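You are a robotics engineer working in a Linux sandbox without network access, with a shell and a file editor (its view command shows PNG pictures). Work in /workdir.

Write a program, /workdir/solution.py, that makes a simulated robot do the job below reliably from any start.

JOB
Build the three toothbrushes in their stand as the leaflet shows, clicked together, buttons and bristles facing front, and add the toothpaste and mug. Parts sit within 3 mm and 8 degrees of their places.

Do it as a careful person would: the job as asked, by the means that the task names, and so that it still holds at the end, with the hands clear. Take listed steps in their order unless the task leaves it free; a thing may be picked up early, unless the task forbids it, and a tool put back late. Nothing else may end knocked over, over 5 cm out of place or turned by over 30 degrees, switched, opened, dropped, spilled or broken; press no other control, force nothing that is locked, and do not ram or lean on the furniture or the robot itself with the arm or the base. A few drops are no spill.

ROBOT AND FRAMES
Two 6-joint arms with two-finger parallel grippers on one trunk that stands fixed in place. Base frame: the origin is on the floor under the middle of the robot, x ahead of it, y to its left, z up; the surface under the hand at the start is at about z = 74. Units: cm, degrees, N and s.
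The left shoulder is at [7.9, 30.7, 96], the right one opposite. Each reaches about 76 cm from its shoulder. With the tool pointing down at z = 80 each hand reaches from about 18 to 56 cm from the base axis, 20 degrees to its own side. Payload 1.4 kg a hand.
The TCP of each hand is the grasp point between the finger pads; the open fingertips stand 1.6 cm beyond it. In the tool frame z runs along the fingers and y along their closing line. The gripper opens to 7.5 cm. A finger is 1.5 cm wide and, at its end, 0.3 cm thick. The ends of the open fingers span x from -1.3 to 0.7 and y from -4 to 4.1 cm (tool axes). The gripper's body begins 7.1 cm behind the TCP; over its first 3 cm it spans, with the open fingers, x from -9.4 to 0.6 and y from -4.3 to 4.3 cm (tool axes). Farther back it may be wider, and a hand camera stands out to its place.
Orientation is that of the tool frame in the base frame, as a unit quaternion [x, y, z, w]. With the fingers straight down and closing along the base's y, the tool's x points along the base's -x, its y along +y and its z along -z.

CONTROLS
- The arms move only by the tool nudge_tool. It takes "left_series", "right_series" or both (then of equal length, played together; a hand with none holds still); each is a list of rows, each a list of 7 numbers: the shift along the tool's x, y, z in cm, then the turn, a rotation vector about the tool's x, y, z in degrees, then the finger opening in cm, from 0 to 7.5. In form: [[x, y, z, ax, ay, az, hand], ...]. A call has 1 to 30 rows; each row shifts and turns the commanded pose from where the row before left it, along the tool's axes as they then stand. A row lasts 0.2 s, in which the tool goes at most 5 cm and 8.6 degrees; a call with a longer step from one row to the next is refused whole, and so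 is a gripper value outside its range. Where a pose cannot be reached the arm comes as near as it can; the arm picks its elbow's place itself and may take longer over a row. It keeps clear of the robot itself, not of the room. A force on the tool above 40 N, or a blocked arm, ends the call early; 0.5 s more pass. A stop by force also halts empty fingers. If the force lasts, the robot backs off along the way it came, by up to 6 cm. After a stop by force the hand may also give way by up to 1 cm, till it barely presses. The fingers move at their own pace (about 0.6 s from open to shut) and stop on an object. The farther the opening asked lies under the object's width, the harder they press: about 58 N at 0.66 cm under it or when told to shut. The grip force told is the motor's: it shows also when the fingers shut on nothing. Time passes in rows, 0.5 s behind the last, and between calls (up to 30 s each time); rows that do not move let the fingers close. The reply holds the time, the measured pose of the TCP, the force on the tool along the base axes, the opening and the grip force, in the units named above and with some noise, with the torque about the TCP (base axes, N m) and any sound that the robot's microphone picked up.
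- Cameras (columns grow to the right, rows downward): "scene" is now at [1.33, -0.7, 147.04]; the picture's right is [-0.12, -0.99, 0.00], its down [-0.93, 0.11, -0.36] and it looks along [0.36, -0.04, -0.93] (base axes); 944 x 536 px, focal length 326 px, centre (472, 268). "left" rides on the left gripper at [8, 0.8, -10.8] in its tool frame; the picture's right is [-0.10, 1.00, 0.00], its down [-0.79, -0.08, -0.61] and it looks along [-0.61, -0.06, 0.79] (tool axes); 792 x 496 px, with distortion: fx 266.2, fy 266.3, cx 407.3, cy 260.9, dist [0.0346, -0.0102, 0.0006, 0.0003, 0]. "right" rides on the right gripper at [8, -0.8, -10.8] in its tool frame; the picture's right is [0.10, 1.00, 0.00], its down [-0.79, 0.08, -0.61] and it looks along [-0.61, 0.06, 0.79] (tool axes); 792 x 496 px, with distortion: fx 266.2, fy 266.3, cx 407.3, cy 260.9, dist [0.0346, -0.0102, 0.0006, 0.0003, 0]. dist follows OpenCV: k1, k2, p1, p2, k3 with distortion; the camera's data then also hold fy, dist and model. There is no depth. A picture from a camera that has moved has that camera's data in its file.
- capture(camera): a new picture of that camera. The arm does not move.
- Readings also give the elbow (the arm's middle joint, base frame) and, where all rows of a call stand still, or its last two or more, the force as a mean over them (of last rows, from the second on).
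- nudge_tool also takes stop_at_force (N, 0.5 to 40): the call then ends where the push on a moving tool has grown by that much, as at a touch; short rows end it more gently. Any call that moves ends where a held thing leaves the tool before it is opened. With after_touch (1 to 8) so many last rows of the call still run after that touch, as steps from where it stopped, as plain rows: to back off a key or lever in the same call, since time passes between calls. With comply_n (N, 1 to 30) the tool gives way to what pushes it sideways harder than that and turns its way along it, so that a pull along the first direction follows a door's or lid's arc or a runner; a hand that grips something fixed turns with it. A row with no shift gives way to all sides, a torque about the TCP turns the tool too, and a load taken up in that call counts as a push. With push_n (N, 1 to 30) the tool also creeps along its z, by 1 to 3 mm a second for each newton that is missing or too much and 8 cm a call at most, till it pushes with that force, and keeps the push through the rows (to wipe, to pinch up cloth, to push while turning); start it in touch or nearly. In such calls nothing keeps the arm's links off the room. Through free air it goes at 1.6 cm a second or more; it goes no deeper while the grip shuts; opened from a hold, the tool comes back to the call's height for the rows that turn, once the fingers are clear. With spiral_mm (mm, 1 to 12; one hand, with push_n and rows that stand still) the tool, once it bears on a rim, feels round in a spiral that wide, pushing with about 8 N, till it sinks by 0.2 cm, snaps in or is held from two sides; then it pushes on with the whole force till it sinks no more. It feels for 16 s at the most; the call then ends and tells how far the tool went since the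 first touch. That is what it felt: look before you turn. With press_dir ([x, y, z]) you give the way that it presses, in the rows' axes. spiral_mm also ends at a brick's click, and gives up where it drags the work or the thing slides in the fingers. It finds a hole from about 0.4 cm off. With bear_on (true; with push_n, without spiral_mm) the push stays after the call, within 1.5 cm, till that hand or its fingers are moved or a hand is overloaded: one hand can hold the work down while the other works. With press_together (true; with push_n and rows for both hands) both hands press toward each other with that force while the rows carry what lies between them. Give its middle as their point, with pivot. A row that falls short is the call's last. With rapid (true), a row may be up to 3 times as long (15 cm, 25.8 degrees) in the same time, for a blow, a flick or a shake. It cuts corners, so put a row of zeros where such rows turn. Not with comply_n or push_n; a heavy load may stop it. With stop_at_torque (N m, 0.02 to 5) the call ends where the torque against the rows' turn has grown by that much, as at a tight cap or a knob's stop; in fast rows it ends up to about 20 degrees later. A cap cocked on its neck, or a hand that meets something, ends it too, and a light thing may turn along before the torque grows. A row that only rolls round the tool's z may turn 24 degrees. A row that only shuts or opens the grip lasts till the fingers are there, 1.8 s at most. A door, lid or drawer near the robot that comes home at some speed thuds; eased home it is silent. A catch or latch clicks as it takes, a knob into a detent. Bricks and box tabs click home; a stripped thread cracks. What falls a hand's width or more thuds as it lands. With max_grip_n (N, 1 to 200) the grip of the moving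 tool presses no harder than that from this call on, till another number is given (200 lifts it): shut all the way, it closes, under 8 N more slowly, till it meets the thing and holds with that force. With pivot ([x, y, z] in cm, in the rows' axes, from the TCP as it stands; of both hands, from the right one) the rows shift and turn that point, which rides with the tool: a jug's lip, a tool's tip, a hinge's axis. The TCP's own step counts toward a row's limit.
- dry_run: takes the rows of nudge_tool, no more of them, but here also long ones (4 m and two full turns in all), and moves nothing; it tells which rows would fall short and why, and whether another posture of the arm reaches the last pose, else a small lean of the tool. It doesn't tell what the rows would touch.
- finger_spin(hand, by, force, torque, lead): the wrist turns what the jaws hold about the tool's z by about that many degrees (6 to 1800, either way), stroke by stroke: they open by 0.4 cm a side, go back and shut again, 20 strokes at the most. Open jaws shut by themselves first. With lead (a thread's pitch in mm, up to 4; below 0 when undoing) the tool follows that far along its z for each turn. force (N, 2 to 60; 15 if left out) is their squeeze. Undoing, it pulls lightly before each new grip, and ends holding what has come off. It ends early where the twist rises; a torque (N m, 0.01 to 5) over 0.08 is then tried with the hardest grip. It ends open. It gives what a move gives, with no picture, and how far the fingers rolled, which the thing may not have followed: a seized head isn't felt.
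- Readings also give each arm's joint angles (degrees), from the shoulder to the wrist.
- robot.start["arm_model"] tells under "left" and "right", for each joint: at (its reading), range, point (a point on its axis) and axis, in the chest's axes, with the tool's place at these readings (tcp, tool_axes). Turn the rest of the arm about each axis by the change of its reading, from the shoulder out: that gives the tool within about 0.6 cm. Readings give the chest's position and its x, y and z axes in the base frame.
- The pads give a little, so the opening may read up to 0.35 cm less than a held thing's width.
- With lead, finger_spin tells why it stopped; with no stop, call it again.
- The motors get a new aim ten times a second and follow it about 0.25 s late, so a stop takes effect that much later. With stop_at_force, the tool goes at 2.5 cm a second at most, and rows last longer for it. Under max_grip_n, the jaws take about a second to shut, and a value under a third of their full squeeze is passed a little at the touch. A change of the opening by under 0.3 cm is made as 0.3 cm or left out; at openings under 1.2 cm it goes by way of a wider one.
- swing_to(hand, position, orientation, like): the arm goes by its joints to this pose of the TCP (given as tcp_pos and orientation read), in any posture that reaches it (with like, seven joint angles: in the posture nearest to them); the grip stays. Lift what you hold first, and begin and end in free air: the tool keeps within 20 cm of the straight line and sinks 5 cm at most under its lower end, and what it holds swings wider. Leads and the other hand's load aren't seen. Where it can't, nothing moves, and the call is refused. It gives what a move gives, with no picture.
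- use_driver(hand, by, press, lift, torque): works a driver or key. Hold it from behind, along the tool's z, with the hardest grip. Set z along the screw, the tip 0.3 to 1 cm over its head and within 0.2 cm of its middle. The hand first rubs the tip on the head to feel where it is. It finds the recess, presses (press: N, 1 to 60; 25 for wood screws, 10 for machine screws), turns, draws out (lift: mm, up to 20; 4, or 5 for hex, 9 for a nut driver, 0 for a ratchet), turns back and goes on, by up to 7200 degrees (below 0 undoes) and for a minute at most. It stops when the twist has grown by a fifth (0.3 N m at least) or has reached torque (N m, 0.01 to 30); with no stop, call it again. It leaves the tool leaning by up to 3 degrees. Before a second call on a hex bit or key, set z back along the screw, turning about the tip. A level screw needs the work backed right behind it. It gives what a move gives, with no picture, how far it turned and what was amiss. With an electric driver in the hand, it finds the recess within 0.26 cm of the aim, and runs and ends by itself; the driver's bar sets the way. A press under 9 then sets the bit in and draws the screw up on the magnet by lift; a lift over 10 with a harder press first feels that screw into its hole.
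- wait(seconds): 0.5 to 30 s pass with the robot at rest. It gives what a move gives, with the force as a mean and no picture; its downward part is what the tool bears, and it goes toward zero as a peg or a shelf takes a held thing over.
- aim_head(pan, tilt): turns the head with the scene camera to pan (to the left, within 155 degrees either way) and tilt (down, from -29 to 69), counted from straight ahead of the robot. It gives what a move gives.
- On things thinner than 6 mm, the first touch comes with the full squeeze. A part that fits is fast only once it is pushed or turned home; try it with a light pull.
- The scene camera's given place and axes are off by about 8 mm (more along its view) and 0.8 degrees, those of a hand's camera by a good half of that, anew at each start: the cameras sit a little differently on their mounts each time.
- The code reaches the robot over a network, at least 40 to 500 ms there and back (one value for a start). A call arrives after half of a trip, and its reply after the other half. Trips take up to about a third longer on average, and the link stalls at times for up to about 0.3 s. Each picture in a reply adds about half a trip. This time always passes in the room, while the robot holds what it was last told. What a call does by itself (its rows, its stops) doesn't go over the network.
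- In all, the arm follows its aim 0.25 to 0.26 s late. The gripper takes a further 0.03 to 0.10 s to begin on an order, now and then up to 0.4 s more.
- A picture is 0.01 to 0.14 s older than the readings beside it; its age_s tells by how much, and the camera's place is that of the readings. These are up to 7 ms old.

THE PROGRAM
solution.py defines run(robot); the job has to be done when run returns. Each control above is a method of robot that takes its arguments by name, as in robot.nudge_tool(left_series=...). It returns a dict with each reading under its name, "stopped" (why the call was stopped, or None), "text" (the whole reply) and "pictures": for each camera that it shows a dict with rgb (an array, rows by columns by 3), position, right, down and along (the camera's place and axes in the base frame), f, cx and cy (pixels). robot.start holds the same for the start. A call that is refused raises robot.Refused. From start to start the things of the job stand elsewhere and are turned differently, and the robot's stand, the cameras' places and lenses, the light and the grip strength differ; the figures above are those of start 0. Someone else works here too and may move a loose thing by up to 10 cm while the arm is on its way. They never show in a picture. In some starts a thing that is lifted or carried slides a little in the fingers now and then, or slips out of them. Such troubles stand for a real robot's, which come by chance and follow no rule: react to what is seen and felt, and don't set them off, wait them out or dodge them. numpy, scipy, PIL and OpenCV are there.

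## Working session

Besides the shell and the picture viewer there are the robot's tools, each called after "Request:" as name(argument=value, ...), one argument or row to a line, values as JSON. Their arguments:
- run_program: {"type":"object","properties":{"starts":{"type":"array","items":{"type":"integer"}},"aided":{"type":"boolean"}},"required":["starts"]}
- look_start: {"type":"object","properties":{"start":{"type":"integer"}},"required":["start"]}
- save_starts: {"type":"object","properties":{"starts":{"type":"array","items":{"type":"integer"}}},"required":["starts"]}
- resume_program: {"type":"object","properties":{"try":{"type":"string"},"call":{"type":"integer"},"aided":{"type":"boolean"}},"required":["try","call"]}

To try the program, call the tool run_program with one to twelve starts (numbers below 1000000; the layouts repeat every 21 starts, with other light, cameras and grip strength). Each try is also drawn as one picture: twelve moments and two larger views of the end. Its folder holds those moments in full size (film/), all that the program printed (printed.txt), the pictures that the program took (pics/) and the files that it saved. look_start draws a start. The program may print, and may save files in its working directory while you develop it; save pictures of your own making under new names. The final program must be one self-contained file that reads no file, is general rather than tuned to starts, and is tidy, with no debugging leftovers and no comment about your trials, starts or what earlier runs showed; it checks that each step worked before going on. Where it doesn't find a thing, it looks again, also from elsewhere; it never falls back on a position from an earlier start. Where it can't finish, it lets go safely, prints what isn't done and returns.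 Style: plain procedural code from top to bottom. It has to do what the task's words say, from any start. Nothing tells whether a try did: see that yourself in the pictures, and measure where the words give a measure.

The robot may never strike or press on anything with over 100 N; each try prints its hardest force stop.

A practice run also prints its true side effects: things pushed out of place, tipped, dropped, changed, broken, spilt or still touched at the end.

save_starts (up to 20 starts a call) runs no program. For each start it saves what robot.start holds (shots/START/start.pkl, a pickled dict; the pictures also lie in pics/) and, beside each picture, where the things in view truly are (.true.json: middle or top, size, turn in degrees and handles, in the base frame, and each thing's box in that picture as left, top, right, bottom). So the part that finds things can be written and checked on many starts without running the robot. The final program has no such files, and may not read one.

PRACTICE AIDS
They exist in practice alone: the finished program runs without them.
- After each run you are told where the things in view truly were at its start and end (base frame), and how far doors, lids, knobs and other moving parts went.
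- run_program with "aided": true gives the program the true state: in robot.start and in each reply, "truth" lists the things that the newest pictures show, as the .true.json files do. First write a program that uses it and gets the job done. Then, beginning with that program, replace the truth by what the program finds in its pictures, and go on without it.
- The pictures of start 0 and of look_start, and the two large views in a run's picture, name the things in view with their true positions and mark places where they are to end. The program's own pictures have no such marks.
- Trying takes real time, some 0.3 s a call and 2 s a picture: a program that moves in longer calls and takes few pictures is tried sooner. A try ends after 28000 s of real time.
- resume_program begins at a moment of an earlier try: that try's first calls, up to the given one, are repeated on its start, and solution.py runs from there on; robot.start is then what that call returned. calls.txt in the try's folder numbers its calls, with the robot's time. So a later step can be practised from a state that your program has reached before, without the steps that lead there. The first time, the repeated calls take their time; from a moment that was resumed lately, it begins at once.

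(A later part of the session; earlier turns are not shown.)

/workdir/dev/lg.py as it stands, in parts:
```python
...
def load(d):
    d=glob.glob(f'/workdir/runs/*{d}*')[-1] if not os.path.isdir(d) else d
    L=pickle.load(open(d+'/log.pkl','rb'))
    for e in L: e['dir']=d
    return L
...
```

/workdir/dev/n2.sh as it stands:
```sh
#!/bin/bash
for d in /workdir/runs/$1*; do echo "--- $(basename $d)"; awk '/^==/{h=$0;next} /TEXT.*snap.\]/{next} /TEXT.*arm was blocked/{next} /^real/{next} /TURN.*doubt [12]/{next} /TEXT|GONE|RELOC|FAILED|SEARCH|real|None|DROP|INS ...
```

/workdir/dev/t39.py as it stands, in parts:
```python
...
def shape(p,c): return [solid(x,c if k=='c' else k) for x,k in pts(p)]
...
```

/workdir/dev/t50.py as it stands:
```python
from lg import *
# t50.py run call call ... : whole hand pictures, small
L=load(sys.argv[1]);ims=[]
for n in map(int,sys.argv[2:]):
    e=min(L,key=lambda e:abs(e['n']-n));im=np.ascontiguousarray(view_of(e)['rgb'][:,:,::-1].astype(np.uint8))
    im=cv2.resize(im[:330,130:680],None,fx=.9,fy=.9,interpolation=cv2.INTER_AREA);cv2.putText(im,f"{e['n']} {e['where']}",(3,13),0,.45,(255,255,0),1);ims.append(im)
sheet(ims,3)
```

Request:
run_program(
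  starts=[90,107,103,105,106,108,109,110,111,112,113,114],
  aided=true,
)

```text
start 90: the program ran to its end; ended at 1016 s after 426 calls; force stops 0; side effects: none; picture: runs/037_start90/film.png
truly, at the start (base frame, cm): toothbrush stand middle [62.1, -9.8, 75.4], turned 61.0 degrees; battery sleeve middle [55.7, 11.0, 76.4], turned -35.0 degrees; toothbrush battery middle [47.0, 9.7, 76.5], turned -86.0 degrees; battery sleeve middle [57.5, 18.3, 76.4], turned 62.0 degrees; toothbrush battery middle [37.3, 21.1, 76.5], turned 78.0 degrees; battery sleeve middle [49.2, 25.9, 76.4], turned -33.0 degrees; toothbrush battery middle [45.3, -5.9, 76.5], turned 178.0 degrees; toothpaste tube middle [61.3, 33.9, 80.3], turned -32.0 degrees; tooth mug middle [65.8, 15.8, 78.2], turned -50.0 degrees; motor unit middle [50.7, -38.9, 80.0], turned -56.0 degrees; brush head middle [48.4, -48.4, 78.5], turned -56.0 degrees; motor unit middle [54.4, -44.3, 80.0], turned -56.0 degrees; brush head middle [41.1, -37.6, 78.5], turned -56.0 degrees; motor unit middle [47.1, -33.6, 80.0], turned -56.0 degrees; brush head middle [44.8, -43.0, 78.5], turned -56.0 degrees; peg board middle [47.8, -40.9, 75.3], turned -56.0 degrees
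truly, at the end (base frame, cm): toothbrush stand middle [62.1, -9.8, 75.4], turned 61.0 degrees; battery sleeve middle [55.2, -21.4, 77.2], turned -74.0 degrees; battery sleeve middle [58.3, -15.9, 77.2], turned 12.0 degrees; battery sleeve middle [61.3, -10.5, 77.2], turned -14.0 degrees; toothpaste tube middle [64.4, -4.9, 81.1], turned -119.0 degrees; tooth mug middle [68.2, 1.0, 79.0], turned -63.0 degrees; motor unit middle [55.2, -21.4, 84.0], turned 60.0 degrees; brush head middle [55.4, -21.5, 91.1], turned 60.0 degrees; motor unit middle [58.3, -15.9, 84.0], turned 62.0 degrees; brush head middle [58.5, -16.0, 91.1], turned 60.0 degrees; motor unit middle [61.3, -10.5, 84.0], turned 60.0 degrees; brush head middle [61.5, -10.6, 91.1], turned 61.0 degrees; peg board middle [47.5, -40.8, 75.3], turned -56.0 degrees
All parts are in place.

start 107: the program ran to its end; ended at 1135 s after 455 calls; force stops 0; side effects: none; picture: runs/037_start107/film.png
truly, at the start (base frame, cm): toothbrush stand middle [66.7, -3.9, 75.4], turned -102.0 degrees; battery sleeve middle [41.2, -0.6, 76.4], turned 58.0 degrees; toothbrush battery middle [54.6, -1.7, 76.5], turned 159.0 degrees; battery sleeve middle [50.0, 28.1, 76.4], turned -124.0 degrees; toothbrush battery middle [47.8, 22.1, 76.5], turned 39.0 degrees; battery sleeve middle [46.6, 4.8, 76.4], turned 142.0 degrees; toothbrush battery middle [53.3, 7.2, 76.5], turned -148.0 degrees; toothpaste tube middle [38.7, 35.7, 80.3], turned -140.0 degrees; tooth mug middle [59.6, 20.5, 78.2], turned -93.0 degrees; motor unit middle [49.7, -21.8, 80.0], turned -108.0 degrees; brush head middle [40.9, -25.8, 78.5], turned -108.0 degrees; motor unit middle [47.7, -28.0, 80.0], turned -108.0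 degrees; brush head middle [44.9, -13.4, 78.5], turned -108.0 degrees; motor unit middle [51.8, -15.7, 80.0], turned -108.0 degrees; brush head middle [42.9, -19.6, 78.5], turned -108.0 degrees; peg board middle [46.4, -20.8, 75.3], turned -108.0 degrees
truly, at the end (base frame, cm): toothbrush stand middle [66.7, -3.9, 75.4], turned -102.0 degrees; battery sleeve middle [69.9, 9.2, 77.2], turned 93.0 degrees; battery sleeve middle [68.6, 3.0, 77.2], turned -177.0 degrees; battery sleeve middle [67.2, -3.0, 77.2], turned 123.0 degrees; toothpaste tube middle [66.0, -9.3, 81.1], turned 79.0 degrees; tooth mug middle [64.0, -16.1, 79.0], turned -120.0 degrees; motor unit middle [69.9, 9.2, 84.0], turned -104.0 degrees; brush head middle [69.7, 9.3, 91.1], turned -102.0 degrees; motor unit middle [68.6, 3.0, 84.0], turned -103.0 degrees; brush head middle [68.4, 3.1, 91.1], turned -102.0 degrees; motor unit middle [67.2, -3.0, 84.0], turned -104.0 degrees; brush head middle [67.0, -3.0, 91.1], turned -102.0 degrees
All parts are in place.

start 103: the program ran to its end; ended at 1000 s after 396 calls; force stops 0; side effects: none; picture: runs/037_start103/film.png
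truly, at the start (base frame, cm): toothbrush stand middle [45.0, -4.4, 75.4], turned -86.0 degrees; battery sleeve middle [62.4, 32.9, 76.4], turned -27.0 degrees; toothbrush battery middle [26.0, 19.3, 76.5], turned 133.0 degrees; battery sleeve middle [58.4, 21.2, 76.4], turned 178.0 degrees; toothbrush battery middle [28.8, -5.1, 76.5], turned 72.0 degrees; battery sleeve middle [53.8, 0.3, 76.4], turned 140.0 degrees; toothbrush battery middle [23.2, 7.0, 76.5], turned 157.0 degrees; toothpaste tube middle [35.0, 25.9, 80.3], turned 83.0 degrees; tooth mug middle [48.4, 29.2, 78.2], turned -157.0 degrees; motor unit middle [53.3, -33.1, 80.0], turned -59.0 degrees; brush head middle [50.5, -42.3, 78.5], turned -59.0 degrees; motor unit middle [56.6, -38.6, 80.0], turned -59.0 degrees; brush head middle [43.8, -31.2, 78.5], turned -59.0 degrees; motor unit middle [50.0, -27.5, 80.0], turned -59.0 degrees; brush head middle [47.1, -36.8, 78.5], turned -59.0 degrees; cell block middle [31.0, 12.0, 74.9], turned -90.0 degrees
truly, at the end (base frame, cm): toothbrush stand middle [45.0, -4.4, 75.4], turned -86.0 degrees; battery sleeve middle [44.5, 9.1, 77.2], turned -41.0 degrees; battery sleeve middle [44.9, 2.8, 77.2], turned 138.0 degrees; battery sleeve middle [45.4, -3.5, 77.2], turned 139.0 degrees; toothpaste tube middle [45.9, -9.8, 81.1], turned 94.0 degrees; tooth mug middle [45.9, -16.9, 79.0], turned 162.0 degrees; motor unit middle [44.5, 9.1, 84.0], turned -88.0 degrees; brush head middle [44.3, 9.1, 91.1], turned -86.0 degrees; motor unit middle [44.9, 2.8, 84.0], turned -87.0 degrees; brush head middle [44.7, 2.8, 91.1], turned -86.0 degrees; motor unit middle [45.4, -3.5, 84.0], turned -87.0 degrees; brush head middle [45.2, -3.5, 91.1], turned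 -86.0 degrees; peg board middle [50.0, -34.9, 75.3], turned -59.0 degrees
All parts are in place.

start 105: the program ran to its end; ended at 1105 s after 485 calls; force stops 0; side effects: tooth paste on the floor; picture: runs/037_start105/film.png
truly, at the start (base frame, cm): toothbrush stand middle [44.7, -14.9, 75.4], turned -151.0 degrees; battery sleeve middle [54.1, 36.6, 76.4], turned 113.0 degrees; toothbrush battery middle [58.0, 9.4, 76.5], turned 178.0 degrees; battery sleeve middle [47.0, 29.5, 76.4], turned 59.0 degrees; toothbrush battery middle [61.4, 14.2, 76.5], turned -67.0 degrees; battery sleeve middle [46.4, 5.1, 76.4], turned -149.0 degrees; toothbrush battery middle [43.2, 10.4, 76.5], turned 29.0 degrees; toothpaste tube middle [45.3, 41.0, 80.3], turned 30.0 degrees; tooth mug middle [54.7, 3.1, 78.2], turned -157.0 degrees; motor unit middle [49.9, -43.6, 80.0], turned -101.0 degrees; brush head middle [41.6, -48.7, 78.5], turned -101.0 degrees; motor unit middle [48.7, -50.0, 80.0], turned -101.0 degrees; brush head middle [44.1, -35.9, 78.5], turned -101.0 degrees; motor unit middle [51.1, -37.2, 80.0], turned -101.0 degrees; brush head middle [42.9, -42.3, 78.5], turned -101.0 degrees; peg board middle [46.5, -43.0, 75.3], turned -101.0 degrees
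truly, at the end (base frame, cm): toothbrush stand middle [44.7, -14.9, 75.4], turned -151.0 degrees; battery sleeve middle [56.7, -8.8, 77.2], turned 44.0 degrees; battery sleeve middle [51.2, -11.9, 77.2], turned 14.0 degrees; battery sleeve middle [45.8, -14.9, 77.2], turned -167.0 degrees; tooth mug middle [33.7, -21.0, 79.0], turned 173.0 degrees; motor unit middle [56.7, -8.8, 84.0], turned -152.0 degrees; brush head middle [56.7, -8.7, 91.1], turned -151.0 degrees; motor unit middle [51.2, -11.9, 84.0], turned -153.0 degrees; brush head middle [51.1, -11.7, 91.1], turned -151.0 degrees; motor unit middle [45.8, -14.9, 84.0], turned -153.0 degrees; brush head middle [45.7, -14.7, 91.1], turned -150.0 degrees; peg board middle [46.3, -43.0, 75.3], turned -100.0 degrees
Not in place: tube

start 106: the program ran to its end; ended at 989 s after 424 calls; force stops 0; side effects: none; picture: runs/037_start106/film.png
truly, at the start (base frame, cm): toothbrush stand middle [47.0, 0.7, 75.4], turned -103.0 degrees; battery sleeve middle [36.1, 22.1, 76.4], turned -6.0 degrees; toothbrush battery middle [34.2, 1.4, 76.5], turned -105.0 degrees; battery sleeve middle [33.5, 38.8, 76.4], turned 37.0 degrees; toothbrush battery middle [51.6, 26.9, 76.5], turned -78.0 degrees; battery sleeve middle [49.7, 52.5, 76.4], turned -126.0 degrees; toothbrush battery middle [54.0, 21.3, 76.5], turned 13.0 degrees; toothpaste tube middle [57.8, 28.4, 80.3], turned -147.0 degrees; tooth mug middle [56.6, 36.2, 78.2], turned 174.0 degrees; motor unit middle [44.5, -30.3, 80.0], turned -87.0 degrees; brush head middle [37.7, -37.2, 78.5], turned -87.0 degrees; motor unit middle [44.9, -36.8, 80.0], turned -87.0 degrees; brush head middle [37.0, -24.2, 78.5], turned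 -87.0 degrees; motor unit middle [44.2, -23.8, 80.0], turned -87.0 degrees; brush head middle [37.4, -30.7, 78.5], turned -87.0 degrees; peg board middle [41.1, -30.5, 75.3], turned -87.0 degrees
truly, at the end (base frame, cm): toothbrush stand middle [47.0, 0.7, 75.4], turned -103.0 degrees; battery sleeve middle [50.5, 13.7, 77.2], turned 3.0 degrees; battery sleeve middle [49.1, 7.7, 77.2], turned 2.0 degrees; battery sleeve middle [47.6, 1.6, 77.2], turned -177.0 degrees; toothpaste tube middle [46.0, -4.6, 81.1], turned -102.0 degrees; tooth mug middle [44.1, -11.5, 79.0], turned 177.0 degrees; motor unit middle [50.5, 13.7, 84.0], turned -104.0 degrees; brush head middle [50.3, 13.8, 91.1], turned -104.0 degrees; motor unit middle [49.1, 7.7, 84.0], turned -105.0 degrees; brush head middle [48.9, 7.7, 91.1], turned -104.0 degrees; motor unit middle [47.6, 1.6, 84.0], turned -104.0 degrees; brush head middle [47.4, 1.6, 91.1], turned -104.0 degrees; peg board middle [40.7, -30.6, 75.3], turned -87.0 degrees
All parts are in place.

start 108: the program ran to its end; ended at 1077 s after 394 calls; force stops 1, the hardest at 46 N; side effects: none; picture: runs/037_start108/film.png
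truly, at the start (base frame, cm): toothbrush stand middle [46.8, -2.4, 75.4], turned -83.0 degrees; battery sleeve middle [61.3, 13.0, 76.4], turned 161.0 degrees; toothbrush battery middle [25.5, 11.6, 76.5], turned -44.0 degrees; battery sleeve middle [49.6, 40.8, 76.4], turned 60.0 degrees; toothbrush battery middle [31.3, 24.9, 76.5], turned 168.0 degrees; battery sleeve middle [56.8, 28.7, 76.4], turned 133.0 degrees; toothbrush battery middle [55.8, 6.1, 76.5], turned 105.0 degrees; toothpaste tube middle [35.7, 43.3, 80.3], turned -147.0 degrees; tooth mug middle [47.3, 25.1, 78.2], turned 7.0 degrees; motor unit middle [47.0, -36.3, 80.0], turned -92.0 degrees; brush head middle [39.6, -42.5, 78.5], turned -92.0 degrees; motor unit middle [46.8, -42.8, 80.0], turned -92.0 degrees; brush head middle [40.1, -29.5, 78.5], turned -92.0 degrees; motor unit middle [47.3, -29.8, 80.0], turned -92.0 degrees; brush head middle [39.8, -36.0, 78.5], turned -92.0 degrees; cell block middle [31.0, 12.0, 74.9], turned -90.0 degrees
truly, at the end (base frame, cm): toothbrush stand middle [46.8, -2.4, 75.4], turned -83.0 degrees; battery sleeve middle [45.7, 11.0, 77.2], turned 142.0 degrees; battery sleeve middle [46.4, 4.8, 77.2], turned 21.0 degrees; battery sleeve middle [47.1, -1.5, 77.2], turned 81.0 degrees; toothpaste tube middle [47.9, -7.8, 81.1], turned 96.0 degrees; tooth mug middle [48.2, -14.9, 79.0], turned -63.0 degrees; motor unit middle [45.7, 11.0, 84.0], turned -85.0 degrees; brush head middle [45.5, 11.0, 91.1], turned -84.0 degrees; motor unit middle [46.4, 4.8, 84.0], turned -87.0 degrees; brush head middle [46.2, 4.7, 91.1], turned -80.0 degrees; motor unit middle [47.1, -1.5, 84.0], turned -87.0 degrees; brush head middle [46.9, -1.5, 91.1], turned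 -84.0 degrees; peg board middle [43.2, -36.1, 75.3], turned -93.0 degrees
All parts are in place.

start 109: the program ran to its end; ended at 1055 s after 440 calls; force stops 0; side effects: none; picture: runs/037_start109/film.png
truly, at the start (base frame, cm): toothbrush stand middle [47.1, -2.4, 75.4], turned 90.0 degrees; battery sleeve middle [24.1, 2.5, 76.4], turned 127.0 degrees; toothbrush battery middle [49.6, 46.2, 76.5], turned 149.0 degrees; battery sleeve middle [55.0, -1.4, 76.4], turned -4.0 degrees; toothbrush battery middle [32.1, -17.0, 76.5], turned 63.0 degrees; battery sleeve middle [30.9, 26.3, 76.4], turned -86.0 degrees; toothbrush battery middle [37.2, 10.9, 76.5], turned 168.0 degrees; toothpaste tube middle [55.9, 33.8, 80.3], turned 47.0 degrees; tooth mug middle [49.6, 22.4, 78.2], turned 54.0 degrees; motor unit middle [55.9, -33.2, 80.0], turned -87.0 degrees; brush head middle [49.1, -40.1, 78.5], turned -87.0 degrees; motor unit middle [56.3, -39.7, 80.0], turned -87.0 degrees; brush head middle [48.3, -27.1, 78.5], turned -87.0 degrees; motor unit middle [55.5, -26.7, 80.0], turned -87.0 degrees; brush head middle [48.7, -33.6, 78.5], turned -87.0 degrees; cell block middle [31.0, 12.0, 74.9], turned -90.0 degrees
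truly, at the end (base frame, cm): toothbrush stand middle [47.1, -2.4, 75.4], turned 90.0 degrees; battery sleeve middle [46.8, -15.9, 77.2], turned 48.0 degrees; battery sleeve middle [46.8, -9.6, 77.2], turned -15.0 degrees; battery sleeve middle [46.7, -3.3, 77.2], turned 165.0 degrees; toothpaste tube middle [46.6, 2.9, 81.1], turned -90.0 degrees; tooth mug middle [47.1, 10.0, 79.0], turned -30.0 degrees; motor unit middle [46.8, -15.9, 84.0], turned 91.0 degrees; brush head middle [47.0, -15.9, 91.1], turned 90.0 degrees; motor unit middle [46.8, -9.6, 84.0], turned 91.0 degrees; brush head middle [47.0, -9.6, 91.1], turned 90.0 degrees; motor unit middle [46.7, -3.3, 84.0], turned 91.0 degrees; brush head middle [46.9, -3.3, 91.1], turned 90.0 degrees
All parts are in place.

start 110: the program ran to its end; ended at 1039 s after 387 calls; force stops 0; side effects: none; picture: runs/037_start110/film.png
truly, at the start (base frame, cm): toothbrush stand middle [49.5, 0.7, 75.4], turned -88.0 degrees; battery sleeve middle [60.0, -1.1, 76.4], turned -179.0 degrees; toothbrush battery middle [30.5, -10.9, 76.5], turned 177.0 degrees; battery sleeve middle [36.1, 27.2, 76.4], turned 102.0 degrees; toothbrush battery middle [41.9, 8.4, 76.5], turned 19.0 degrees; battery sleeve middle [41.5, 12.9, 76.4], turned 28.0 degrees; toothbrush battery middle [52.8, 36.1, 76.5], turned 44.0 degrees; toothpaste tube middle [70.9, 22.1, 80.3], turned -45.0 degrees; tooth mug middle [43.7, 27.0, 78.2], turned 41.0 degrees; motor unit middle [56.3, -38.4, 80.0], turned -103.0 degrees; brush head middle [47.8, -43.1, 78.5], turned -103.0 degrees; motor unit middle [54.8, -44.7, 80.0], turned -103.0 degrees; brush head middle [50.7, -30.4, 78.5], turned -103.0 degrees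; motor unit middle [57.8, -32.1, 80.0], turned -103.0 degrees; brush head middle [49.3, -36.8, 78.5], turned -103.0 degrees; peg board middle [52.9, -37.6, 75.3], turned -103.0 degrees
truly, at the end (base frame, cm): toothbrush stand middle [49.5, 0.7, 75.4], turned -88.0 degrees; battery sleeve middle [49.4, 14.2, 77.2], turned -164.0 degrees; battery sleeve middle [49.6, 7.8, 77.2], turned 78.0 degrees; battery sleeve middle [49.9, 1.5, 77.2], turned -44.0 degrees; toothpaste tube middle [50.2, -4.8, 81.1], turned 92.0 degrees; tooth mug middle [49.9, -11.8, 79.0], turned -2.0 degrees; motor unit middle [49.4, 14.2, 84.0], turned -91.0 degrees; brush head middle [49.2, 14.2, 91.1], turned -87.0 degrees; motor unit middle [49.6, 7.8, 84.0], turned -90.0 degrees; brush head middle [49.4, 7.8, 91.1], turned -89.0 degrees; motor unit middle [49.9, 1.5, 84.0], turned -91.0 degrees; brush head middle [49.7, 1.5, 91.1], turned -90.0 degrees; peg board middle [52.1, -37.4, 75.3], turned -103.0 degrees
All parts are in place.

start 111: the program ran to its end; ended at 1127 s after 435 calls; force stops 0; side effects: none; picture: runs/037_start111/film.png
truly, at the start (base frame, cm): toothbrush stand middle [62.1, -9.8, 75.4], turned 61.0 degrees; battery sleeve middle [55.7, 11.0, 76.4], turned -35.0 degrees; toothbrush battery middle [47.0, 9.7, 76.5], turned -86.0 degrees; battery sleeve middle [57.5, 18.3, 76.4], turned 62.0 degrees; toothbrush battery middle [37.3, 21.1, 76.5], turned 78.0 degrees; battery sleeve middle [49.2, 25.9, 76.4], turned -33.0 degrees; toothbrush battery middle [45.3, -5.9, 76.5], turned 178.0 degrees; toothpaste tube middle [61.3, 33.9, 80.3], turned -32.0 degrees; tooth mug middle [65.8, 15.8, 78.2], turned -50.0 degrees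; motor unit middle [50.7, -38.9, 80.0], turned -56.0 degrees; brush head middle [48.4, -48.4, 78.5], turned -56.0 degrees; motor unit middle [54.4, -44.3, 80.0], turned -56.0 degrees; brush head middle [41.1, -37.6, 78.5], turned -56.0 degrees; motor unit middle [47.1, -33.6, 80.0], turned -56.0 degrees; brush head middle [44.8, -43.0, 78.5], turned -56.0 degrees; peg board middle [47.8, -40.9, 75.3], turned -56.0 degrees
truly, at the end (base frame, cm): toothbrush stand middle [62.1, -9.8, 75.4], turned 61.0 degrees; battery sleeve middle [55.2, -21.4, 77.2], turned -74.0 degrees; battery sleeve middle [58.2, -15.9, 77.2], turned 15.0 degrees; battery sleeve middle [61.4, -10.5, 77.2], turned -43.0 degrees; toothpaste tube middle [64.4, -4.9, 81.1], turned -118.0 degrees; tooth mug middle [68.2, 1.0, 79.0], turned -65.0 degrees; motor unit middle [55.2, -21.4, 84.0], turned 61.0 degrees; brush head middle [55.3, -21.5, 91.1], turned 61.0 degrees; motor unit middle [58.2, -16.0, 84.0], turned 59.0 degrees; brush head middle [58.3, -16.1, 91.1], turned 59.0 degrees; motor unit middle [61.4, -10.5, 84.0], turned 61.0 degrees; brush head middle [61.6, -10.6, 91.1], turned 61.0 degrees; peg board middle [47.8, -41.0, 75.3], turned -56.0 degrees
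All parts are in place.

start 112: the program ran to its end; ended at 1059 s after 445 calls; force stops 0; side effects: none; picture: runs/037_start112/film.png
truly, at the start (base frame, cm): toothbrush stand middle [41.8, -4.5, 75.4], turned -169.0 degrees; battery sleeve middle [52.2, 29.3, 76.4], turned 141.0 degrees; toothbrush battery middle [44.2, 16.9, 76.5], turned -174.0 degrees; battery sleeve middle [61.9, 40.7, 76.4], turned 46.0 degrees; toothbrush battery middle [26.5, 34.2, 76.5], turned 42.0 degrees; battery sleeve middle [46.9, 7.1, 76.4], turned -151.0 degrees; toothbrush battery middle [31.1, 5.5, 76.5], turned -48.0 degrees; toothpaste tube middle [44.8, 48.1, 80.3], turned -6.0 degrees; tooth mug middle [41.4, 23.3, 78.2], turned -11.0 degrees; motor unit middle [36.8, -29.9, 80.0], turned -94.0 degrees; brush head middle [29.1, -35.9, 78.5], turned -94.0 degrees; motor unit middle [36.3, -36.4, 80.0], turned -94.0 degrees; brush head middle [30.1, -22.9, 78.5], turned -94.0 degrees; motor unit middle [37.3, -23.4, 80.0], turned -94.0 degrees; brush head middle [29.6, -29.4, 78.5], turned -94.0 degrees; peg board middle [33.3, -29.7, 75.3], turned -94.0 degrees
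truly, at the end (base frame, cm): toothbrush stand middle [41.8, -4.5, 75.4], turned -169.0 degrees; battery sleeve middle [55.2, -2.2, 77.2], turned 116.0 degrees; battery sleeve middle [49.0, -3.4, 77.2], turned -4.0 degrees; battery sleeve middle [42.9, -4.8, 77.2], turned -154.0 degrees; toothpaste tube middle [36.6, -6.0, 81.1], turned 8.0 degrees; tooth mug middle [29.5, -6.9, 79.0], turned -4.0 degrees; motor unit middle [55.2, -2.2, 84.0], turned -169.0 degrees; brush head middle [55.1, -2.0, 91.1], turned -169.0 degrees; motor unit middle [49.0, -3.4, 84.0], turned -171.0 degrees; brush head middle [49.0, -3.2, 91.1], turned -168.0 degrees; motor unit middle [42.9, -4.8, 84.0], turned -169.0 degrees; brush head middle [42.8, -4.5, 91.1], turned -169.0 degrees; peg board middle [33.1, -29.7, 75.3], turned -94.0 degrees; cell block middle [26.0, 17.0, 74.9], turned -90.0 degrees
All parts are in place.

start 113: the program ran to its end; ended at 1064 s after 444 calls; force stops 0; side effects: none; picture: runs/037_start113/film.png
truly, at the start (base frame, cm): toothbrush stand middle [50.8, 10.4, 75.4], turned -88.0 degrees; battery sleeve middle [61.4, 19.3, 76.4], turned 151.0 degrees; toothbrush battery middle [51.4, 49.3, 76.5], turned -96.0 degrees; battery sleeve middle [38.8, 8.6, 76.4], turned 1.0 degrees; toothbrush battery middle [68.4, 37.8, 76.5], turned 136.0 degrees; battery sleeve middle [37.1, 43.6, 76.4], turned -119.0 degrees; toothbrush battery middle [61.3, 2.2, 76.5], turned -12.0 degrees; toothpaste tube middle [52.5, 33.2, 80.3], turned -63.0 degrees; tooth mug middle [60.9, 33.7, 78.2], turned -136.0 degrees; motor unit middle [55.0, -18.4, 80.0], turned -53.0 degrees; brush head middle [53.1, -27.9, 78.5], turned -53.0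 degrees; motor unit middle [58.8, -23.6, 80.0], turned -53.0 degrees; brush head middle [45.3, -17.5, 78.5], turned -53.0 degrees; motor unit middle [51.1, -13.2, 80.0], turned -53.0 degrees; brush head middle [49.2, -22.7, 78.5], turned -53.0 degrees; cell block middle [41.0, 22.0, 74.9], turned -90.0 degrees
truly, at the end (base frame, cm): toothbrush stand middle [50.8, 10.4, 75.4], turned -88.0 degrees; battery sleeve middle [50.6, 23.9, 77.2], turned 145.0 degrees; battery sleeve middle [50.9, 17.6, 77.2], turned 18.0 degrees; battery sleeve middle [51.1, 11.2, 77.2], turned -163.0 degrees; toothpaste tube middle [51.5, 4.9, 81.1], turned 89.0 degrees; tooth mug middle [51.3, -2.2, 79.0], turned 158.0 degrees; motor unit middle [50.6, 23.9, 84.0], turned -86.0 degrees; brush head middle [50.4, 23.9, 91.1], turned -88.0 degrees; motor unit middle [50.9, 17.6, 84.0], turned -90.0 degrees; brush head middle [50.7, 17.6, 91.1], turned -88.0 degrees; motor unit middle [51.1, 11.2, 84.0], turned -88.0 degrees; brush head middle [50.9, 11.2, 91.1], turned -87.0 degrees
All parts are in place.

start 114: the program ran to its end; ended at 1163 s after 471 calls; force stops 0; side effects: none; picture: runs/037_start114/film.png
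truly, at the start (base frame, cm): toothbrush stand middle [45.1, 0.9, 75.4], turned -130.0 degrees; battery sleeve middle [56.2, 31.2, 76.4], turned -5.0 degrees; toothbrush battery middle [34.0, 32.9, 76.5], turned -90.0 degrees; battery sleeve middle [42.3, 21.9, 76.4], turned -18.0 degrees; toothbrush battery middle [29.3, 28.1, 76.5], turned -125.0 degrees; battery sleeve middle [39.8, 27.7, 76.4], turned 148.0 degrees; toothbrush battery middle [27.0, -9.4, 76.5], turned 161.0 degrees; toothpaste tube middle [39.8, 37.6, 80.3], turned -112.0 degrees; tooth mug middle [49.8, 31.1, 78.2], turned -160.0 degrees; motor unit middle [33.4, -31.6, 80.0], turned -99.0 degrees; brush head middle [25.3, -36.9, 78.5], turned -99.0 degrees; motor unit middle [32.4, -38.0, 80.0], turned -99.0 degrees; brush head middle [27.3, -24.1, 78.5], turned -99.0 degrees; motor unit middle [34.4, -25.2, 80.0], turned -99.0 degrees; brush head middle [26.3, -30.5, 78.5], turned -99.0 degrees; peg board middle [29.9, -31.1, 75.3], turned -99.0 degrees
truly, at the end (base frame, cm): toothbrush stand middle [45.1, 0.9, 75.4], turned -130.0 degrees; battery sleeve middle [54.1, 11.0, 77.2], turned -25.0 degrees; battery sleeve middle [50.0, 6.2, 77.2], turned -25.0 degrees; battery sleeve middle [46.0, 1.4, 77.2], turned 110.0 degrees; toothpaste tube middle [41.9, -3.6, 81.1], turned -131.0 degrees; tooth mug middle [37.1, -8.8, 79.0], turned 84.0 degrees; motor unit middle [54.1, 11.0, 84.0], turned -130.0 degrees; brush head middle [53.9, 11.1, 91.1], turned -129.0 degrees; motor unit middle [50.0, 6.2, 84.0], turned -131.0 degrees; brush head middle [49.9, 6.3, 91.1], turned -131.0 degrees; motor unit middle [46.0, 1.4, 84.0], turned -129.0 degrees; brush head middle [45.8, 1.5, 91.1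], turned -130.0 degrees; peg board middle [29.8, -31.1, 75.3], turned -99.0 degrees; cell block middle [26.0, 17.0, 74.9], turned -90.0 degrees
All parts are in place.
```

```bash
cd /workdir/dev; sed -i 's#/^real/{next}#/^real/{next} /askew/{next}#' n2.sh; ./n2.sh 037 150 14; awk '/^== tube/{p=1} p' /workdir/runs/037_start105/notes.txt | grep -v "FINAL" | sed 's/\( [01]\.[0-9][0-9]\)\{10\} foot/ .. foot/' | cut -c1-170 | head -24; cat /workdir/runs/037*/notes.txt | grep askew | awk '{print $5,$NF}' | tr '\n' ';'
```

```text
--- 037_start103
== battery.t right head 107 pitch 30 cost 0.9   call 100
  GONE 109 head.o
--- 037_start105
== head.t left head -30 pitch 54 cost 3.8   call 266
  TWIST CHECK calls 7
== head.p left head -30 pitch 50 cost 2.4   call 311
  TWIST CHECK calls 4
== tube.b left head 31 pitch 20 cost 6.7  relay [44.  6.] tilt 0 call 378
   # 386 TEXT ['stopped in row 7 (left hand): the held thing left the tool; the commanded pose is now the measured one']
  LOAD GONE 387 0
  TAKE FAILED width 0.15
  STALL tube.b 1
  SEARCH tube.b
  RELOCATE 392 tube.b False None 
   # 393 TEXT ['heard: thud, thud']
  RELOCATE 394 tube.b False None 
  RELOCATE 396 tube.b False None 
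--- 037_start106
  INSPECT 39 mug.y True [55.9  36.64 78.25] tilt 0 to 0 |true [ 0.17 -0.06 -0.05] z74.0 t0
== head.o right head 4 pitch 37 cost 2.3   call 243
  TWIST CHECK calls 4
== head.t left head -15 pitch 20 cost 0.1   call 286
  TWIST CHECK calls 3
--- 037_start107
  INSPECT 40 mug.y True [59.18 20.23 78.25] tilt 0 to 0 |true [ 0.17  0.12 -0.05] z74.0 t0
== head.t left head -19 pitch 62 cost 5.1   call 279
  ROUTE 290 3.5 top 22.2 gaps [0.29 0.29 1.7 ]
   # 303 TEXT ["left hand out of reach, approached as far as the arm can: row 1 (row 1: the arm can't take that pose from this posture; short by 0.0 c
== mug.y right head 30 pitch 37 cost 0.7   call 373
  RELOCATE 377 mug.y True [59.13 10.4  78.29] tilt 0 to 18 |true [-0.17 -0.04 -0.09] z74.0 t0
  TAKE FAILED width 7.33
  STALL mug.y 1
  INSPECT 384 mug.y True [58.73 10.29 78.25] tilt 0 to 0 |true [ 0.23  0.07 -0.05] z74.0 t0
--- 037_start108
  INSPECT 39 mug.y True [41.46 29.96 78.25] tilt 0 to 0 |true [ 0.19  0.01 -0.05] z74.0 t0
== head.t right head -3 pitch 44 cost 2.1   call 241
   # 262 TEXT ['heard: snap', 'stopped in row 6 (right hand): the force on the tool passed its limit at 46 N (the readings are from after the stop); t
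  TWIST CHECK calls 5
== head.p right head -2 pitch 37 cost 1.1   call 271
  TWIST CHECK calls 7
== head.o right head -3 pitch 30 cost 0.3   call 300
  TWIST CHECK calls 3
--- 037_start109
== sleeve.t right head 87 pitch 20 cost 0.1   call 35
  GONE 45 head.o
== head.t right head 60 pitch 20 cost 0.5   call 290
  TWIST CHECK calls 3
== head.p right head -90 pitch 20 cost 0.6   call 336
  TWIST CHECK calls 3
== head.o left head -105 pitch 30 cost 0.9   call 363
  TWIST CHECK calls 3
--- 037_start110
  INSPECT 39 mug.y True [42.78 28.12 78.25] tilt 0 to 0 |true [ 0.03 -0.02 -0.05] z74.0 t0
== head.p right head -14 pitch 44 cost 1.9   call 264
  ROUTE 273 3.5 top 20.5 gaps [0.24 0.24 1.7 ]
== head.o right head -15 pitch 37 cost 0.9   call 290
  ROUTE 298 3.5 top 20.7 gaps [0.22 0.22 1.7 ]
  TWIST CHECK calls 3
--- 037_start111
  INSPECT 39 mug.y True [66.11 14.69 78.25] tilt 0 to 0 |true [ 0.18 -0.24 -0.05] z74.0 t0
== head.t right head 33 pitch 10 cost 7.4  relay [ 38. -48.] tilt 0 call 259
  ROUTE 267 3.5 top 6.4 gaps [0.23 0.23 1.6 ]
--- 037_start112
== head.t left head -15 pitch 54 cost 3.8   call 266
  TWIST CHECK calls 6
--- 037_start113
  SEARCH battery.t
  RELOCATE 36 battery.t False None 
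  RELOCATE 38 battery.t False None 
  RELOCATE 40 battery.t True [68.41 37.23 76.45] tilt 0 to 122 |true [-0.38 -0.22  0.05] z74.0 t0
  INSPECT 46 battery.t True [68.3  36.92 76.45] tilt 0 to 0 |true [-0.27  0.09  0.05] z74.0 t0
== head.t right head 37 pitch 20 cost 6.1  relay [ 38. -12.] tilt 0 call 259
  ROUTE 270 3.5 top 9.5 gaps [0.27 0.27 1.6 ]
--- 037_start114
  GONE 35 mug.y
  GONE 36 mug.y
  RELOCATE 36 mug.y True [52.74 37.2  76.8 ] tilt 90 to 36 |true [-1.22 -0.92  1.4 ] z74.0 t0
  INSPECT 40 mug.y True [51.39 36.46 78.25] tilt 0 to 0 |true [ 0.12 -0.17 -0.05] z74.0 t0
== head.t left head -30 pitch 30 cost 0.3   call 280
  GONE 290 mug.y
== head.p left head -30 pitch 30 cost 0.3   call 324
  GONE 334 mug.y
== head.o left head -30 pitch 30 cost 0.3   call 368
  GONE 378 mug.y
  TWIST CHECK calls 4
--- 037_start90
  INSPECT 39 mug.y True [66.98 16.77 78.25] tilt 0 to 0 |true [ 0.2  -0.15 -0.05] z74.0 t0
== head.t right head 34 pitch 20 cost 8.0  relay [ 44. -18.] tilt 0 call 271
  ROUTE 280 3.5 top 9.5 gaps [0.28 0.28 1.6 ]
== head.o right head 34 pitch 20 cost 11.1  relay [ 44. -24.] tilt 0 call 337
  ROUTE 347 3.5 top 8.7 gaps [0.25 0.25 1.6 ]
== tube.b left head 31 pitch 20 cost 6.7  relay [44.  6.] tilt 0 call 378
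  see 382 True 0.84 0.83 0.84 [-0.04  0.51 -0.03  0.15] |true [ 0.39 -0.31  0.03] z74.0 t0 y-1
  see 384 True 0.88 0.87 0.88 [-0.03  0.03 -0.   -1.42] |true [ 0.42 -0.36  0.03] z74.0 t0 y1
  grip 385 1.11 17.3
   # 386 TEXT ['stopped in row 7 (left hand): the held thing left the tool; the commanded pose is now the measured one']
  LOAD GONE 387 0
  TAKE FAILED width 0.15
  END False placed False
  STALL tube.b 1
  SEARCH tube.b
  RELOCATE 392 tube.b False None 
   # 393 TEXT ['heard: thud, thud']
  RELOCATE 394 tube.b False None 
  RELOCATE 396 tube.b False None 
  RELOCATE 399 tube.b False None 
  RELOCATE 401 tube.b False None 
  RELOCATE 403 tube.b False None 
  RELOCATE 406 tube.b False None 
  RELOCATE 408 tube.b False None 
  RELOCATE 410 tube.b False None 
  RELOCATE 412 tube.b False None 
  RELOCATE 414 tube.b False None 
  STALL tube.b 2
== mug.y left head -30 pitch 37 cost 0.7   call 415
1.1 y0;1.1 y0;-0.2 y0;None y0;None y0;-0.6 y0;None y0;-2.4 y0;1.6 y1;None y-1;-1.3 y-1;None y-1;1.8 y-1;-0.2 y-1;None y0;None y0;None y0;8.5 y-1;-3.5 y-1;None y3;None y3;3.2 y3;-8.8 y-1;1.3 y-1;None y0;1.8 y0;None y0;0.0 y0;None y0;1.0 y0;-0.0 y1;-1.3 y-1;-6.7 y-2;0.5 y-2;0.8 y0;-1.7 y-2;None y0;None y0;None y0;None y0;1.0 y1;0.5 y0;0.2 y0;-0.5 y0;-0.1 y1;-0.8 y1;-2.0 y-1;None y0;2.2 y0;-0.2 y-1;-0.4 y-1;None y0;
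```

```bash
cd /workdir/dev; python3 t50.py 037_start105 384 387; cp a.png b.png; python3 - <<'EOF'
from lg import *
import os
d='/workdir/runs/037_start105'
S=pickle.load(open(d+'/scenes.pkl','rb'));F=sorted((f for f in glob.glob(d+'/pics/*.png') if '/000_' not in f),key=lambda f:int(os.path.basename(f).split('_')[0]))
ims=[]
for s in S:
    if 370<s['n']<420:
        print(s['n'],[(t['centre'],t['tilt']) for t in s['truth'] if 'paste' in t['name']])
        if s['n'] in(378,392): ims.append(cv2.imread(F[s['k']])[60:460,100:844])
b=cv2.imread('b.png')[:,:990];top=np.hstack(ims[:2]);b=np.pad(b,((0,0),(0,top.shape[1]-b.shape[1]),(0,0)));cv2.imwrite('a.png',np.vstack([top,b]))
for e in load(d):
    if 380<e['n']<397: print(e['n'],[(t['centre'],t['tilt']) for t in e['truth'] if 'paste' in t['name']])
EOF
sed -n '385,394p' /workdir/runs/037_start105/calls.txt
```

```text
378 [([45.3, 41.0, 80.3], 0)]
389 [([46.5, 42.0, 84.8], 2)]
392 [([18.0, 51.2, 93.9], 14)]
415 []
382 [([45.3, 41.0, 80.3], 0)]
384 [([45.3, 41.0, 80.3], 0)]
387 [([46.8, 42.0, 80.4], 1)]
394 [([17.1, 49.9, 6.4], 4)]
396 [([17.4, 49.8, 6.3], 0)]
385 888.5 s nudge_tool
386 890.5 s nudge_tool
387 890.6 s capture
388 892.7 s nudge_tool
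389 892.8 s capture
390 893.7 s swing_to
391 896.6 s nudge_tool
392 896.6 s capture
393 899.2 s nudge_tool
394 899.3 s capture
```

View /workdir/dev/a.png

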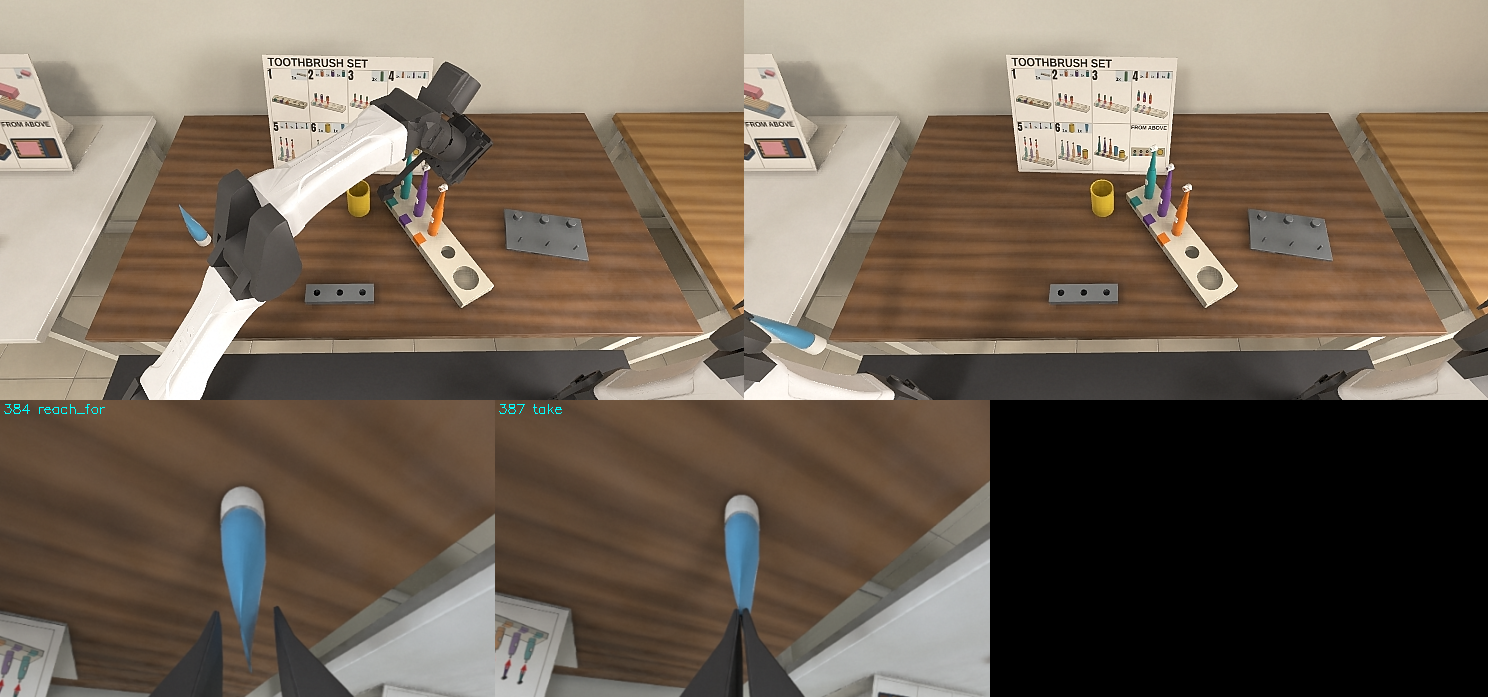

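```bash
cd /workdir/runs; for d in 029* 034* 036* 037*; do awk -v d=${d:4} '/^== tube/{p=1;h=$3" "$7;next} /^==/{p=0} p&&/grip/{g=$3" "$4;n=0;next} p&&/load|LOAD/{n++; if(n==1){s=$0; sub(/.*foot/,"",s); sub(/rot.*true/,"",s); print d,h,g,s}}' $d/notes.txt; done | awk '{printf "%s | ", $0; if(NR%2==0) print ""}' | sed 's/start//g; s/  */ /g' | cut -c1-190; echo; grep "  load" 037_start105/notes.txt | sed 's/.*foot//' | awk '{s=$0; gsub(/[\[\]]/," ",s); split(s,a," "); if (a[1]^2+a[2]^2+a[3]^2>0.03) print}'
```

```text
75 left 50 4.2 14.7 [ 0.02 0.04 -0.06] [0.02 0. 0.05] z76.6 t0 y-3 | 77 left 50 4.26 15.5 [ 0.08 0.08 -0.1 ] [ 0.07 -0.2 -0.09] z76.1 t1 y1 | 
77 right 50 4.28 14.1 [-0. 0.04 -0.12] [0.23 0.26 0.12] z76.6 t0 y-0 | 78 left 20 1.16 17.9 [-0.01 -0.04 -0. ] [-0.16 -0.15 -0.07] z76.2 t1 y-2 | 
78 right 30 1.16 16.4 [ 0.04 -0.16 -0.04] [ 0.09 -0.13 0.11] z76.3 t1 y-1 | 81 right 37 1.14 18.4 [-0.12 0.24 -0.06] [-0.35 -0.31 -0.19] z76.6 t2 y-2 | 
82 right 44 1.07 18.9 [0.11 0.29 0.02] [-0.22 -0.22 -0.09] z75.8 t3 y1 | 84 left 50 4.2 14.9 [ 0.03 -0.06 -0.13] [ 0.75 -0.21 0.25] z76.3 t1 y-3 | 
85 left 50 4.22 13.5 [ 0.07 -0.06 -0.06] [ 0.14 -0.07 0.04] z75.9 t2 y-2 | 85 right 30 1.12 15.5 [ 0.05 -0.07 -0.04] [-0.17 0.23 0.04] z76.4 t1 y-3 | 
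86 left 20 1.2 15.6 [-0.01 -0.03 0. ] [ 0.54 -0.15 -0. ] z76.5 t1 y1 | 86 right 50 4.28 14.4 [-0.21 -0.06 -0.23] [ 0.36 0.05 -0.28] z75.6 t2 y0 | 
87 left 44 4.18 14.6 [-0.01 0.04 -0.04] [0.45 0.24 0.04] z76.6 t0 y-1 | 87 right 30 1.14 15.9 [ 0.06 -0.07 -0.06] [-0.12 0.16 0.04] z76.2 t1 y-1 | 
100 left 20 1.29 15.6 LOAD GONE 354 0.0 | 101 left 54 4.22 14.4 [ 0. -0.02 -0.04] [ 0.33 -0.37 -0.27] z75.8 t2 y0 | 
104 left 44 1.26 14.7 [ 0.32 -0.07 0.12] [-0.32 -0.14 0.2 ] z76.0 t1 y0 | 104 right 30 1.16 18.0 [-0.02 -0.27 -0.06] [-0.12 0.18 0.15] z76.4 t3 y-3 | 
88 left 30 1.21 16.1 [ 0.03 -0.14 -0.02] [-0.3 -0.19 -0.19] z76.4 t1 y0 | 89 left 54 0.86 20.4 [0.02 0.16 0. ] [-0.37 0.34 -0.13] z76.6 t1 y2 | 
89 right 30 1.12 19.4 [ 0.07 -0.05 -0.01] [ 0.08 -0.04 -0.01] z76.3 t1 y-1 | 90 left 50 4.22 13.5 [ 0.09 -0.03 -0.05] [ 0.11 -0.03 -0.13] z76.0 t1 y-0 | 
91 left 30 1.09 15.8 [0.06 0.07 0.01] [ 0.02 -0.14 0.05] z76.3 t1 y1 | 92 left 20 1.15 18.0 [0.02 0.02 0.02] [-0.19 0.1 -0.07] z76.3 t1 y-0 | 
92 right 44 1.11 17.4 [ 0.05 -0.15 0.03] [-0.03 -0.18 0.03] z76.0 t2 y-1 | 93 left 20 1.11 17.5 [ 0.06 0.07 -0.04] [ 0.33 -0.03 0.14] z76.4 t1 y3 | 
93 right 30 1.16 16.2 [-0.43 -0.12 -0.25] [-0.04 0.07 -0.08] z76.7 t1 y-0 | 94 left 37 1.17 15.1 [0.22 0.14 0.23] [-0.4 -0.09 0.02] z75.9 t2 y0 | 
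94 right 30 1.1 18.9 [0.15 0. 0.02] [-0.08 0.15 0.11] z76.4 t1 y-1 | 95 left 30 1.17 14.5 [-0. -0.06 0. ] [ 1.59 0.25 -0.06] z76.3 t1 y2 | 
97 left 30 1.17 18.3 [ 0.09 -0.08 -0. ] [-0.26 0.13 0.15] z76.3 t1 y1 | 100 left 20 1.22 17.6 [ 0.15 -0.12 0.13] [-0.58 -0.21 -0.02] z76.6 t1 y1 | 
100 right 30 1.12 17.0 [-0.04 -0.01 -0.05] [ 0.04 -0.12 0.05] z76.3 t1 y-1 | 102 right 37 1.16 18.6 [-0.15 0.11 -0.04] [-0.38 -0.25 -0.18] z76.9 t1 y-1 | 
104 left 50 1.02 14.8 [0.02 0.07 0.04] [-0.29 -0.18 0.14] z75.6 t2 y-0 | 104 right 30 1.12 17.9 [-0.04 -0.18 -0.09] [-0.1 0.24 0.02] z76.4 t2 y-3 | 
90 left 54 4.22 14.8 [ 0.05 -0.09 -0.14] [ 0.36 -0.38 -0.05] z76.1 t1 y-1 | 96 left 20 1.14 18.8 [ 0.01 0.03 -0.01] [ 0.15 -0.13 0.04] z76.5 t1 y2 | 
96 right 30 1.14 18.3 [ 0.1 -0.11 0.09] [-0.16 -0.06 -0.01] z75.8 t2 y3 | 97 left 30 1.09 19.4 [ 0.04 -0.11 -0.02] [ 0.18 -0.16 0.08] z76.3 t1 y-1 | 
98 left 50 4.21 14.3 [ 0.09 -0.11 -0.08] [-0.02 -0.1 -0.07] z76.1 t1 y1 | 99 left 20 1.22 15.4 [-0.02 -0.18 -0.01] [-0.1 -0.2 -0.15] z76.2 t2 y2 | 
99 right 30 1.11 17.7 [0.03 0.06 0.04] [ 0.02 -0.11 0.03] z76.2 t2 y-1 | 103 left 20 1.19 17.2 [-0.01 -0.23 0.04] [-0.04 -0.03 0.08] z76.6 t2 y-1 | 
103 right 30 1.13 17.6 [ 0.01 0.07 -0.05] [-0.05 -0.03 0.02] z76.4 t1 y-1 | 105 left 20 1.11 17.3 LOAD GONE 387 0 | 
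106 left 30 1.17 14.1 [-0.13 0.06 -0.08] [-0.06 -0.26 -0.08] z76.1 t2 y1 | 106 right 30 1.17 20.5 [-0.02 -0.18 -0.07] [-0.15 0.13 0.04] z76.1 t2 y-1 | 
107 left 20 1.25 15.2 [ 0.04 0.12 -0.04] [ 0.37 0.02 -0. ] z76.6 t1 y1 | 107 right 54 4.29 14.6 [ 0.17 -0.18 -0.07] [ 0.2 0.16 -0.25] z75.7 t2 y2 | 
108 left 20 1.16 18.3 [0.05 0.09 0. ] [ 0.38 -0.04 -0.04] z76.5 t1 y0 | 108 right 30 1.11 21.7 [ 0.02 0.11 -0.03] [-0.14 0.12 0.1 ] z76.4 t1 y-1 | 
109 left 30 1.2 14.1 [-0. -0.08 -0. ] [-0.18 -0.16 -0.05] z76.1 t1 y1 | 110 left 58 0.84 21.1 [0.04 0.16 0.04] [-0.22 0.03 -0.35] z75.6 t1 y1 | 
110 right 30 1.15 19.2 [ 0.06 0.19 -0.04] [-0.02 0.12 -0.06] z76.2 t1 y-1 | 111 left 54 4.28 15.8 [ 0.11 0.01 -0.07] [ 0.2 -0.58 -0.23] z75.9 t2 y0 | 
112 left 30 1.1 17.9 [ 0.12 -0.07 -0.02] [ 0.12 -0.29 0.05] z76.3 t1 y-0 | 113 left 20 1.2 16.4 [0.03 0.15 0.03] [-0.2 0.19 -0.09] z76.2 t0 y1 | 
113 right 44 1.09 18.4 [ 0.07 -0.08 0.05] [-0.07 -0.13 0.04] z76.1 t2 y-1 | 114 left 20 1.13 16.9 [0.01 0.1 0.02] [ 0.22 -0.21 0.05] z76.4 t1 y2 | 
114 right 30 1.22 17.4 [ 0.01 0.17 -0. ] [-0.13 0. -0.05] z76.0 t1 y-2 | 90 left 54 4.22 13.9 [ 0.06 0.03 -0.21] [ 0.36 -0.51 -0.09] z76.1 t1 y0 | 

 [-0.1   0.18  0.02] rot [ 2.44  0.32 -0.05] |true [-0.19 -0.12 -0.25] z76.3 t2
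 [ 0.14 -0.1  -1.15] rot [-1.34 -1.74  0.15] |true [-0.12 -0.15 -0.12] z76.2 t2 y-2
```

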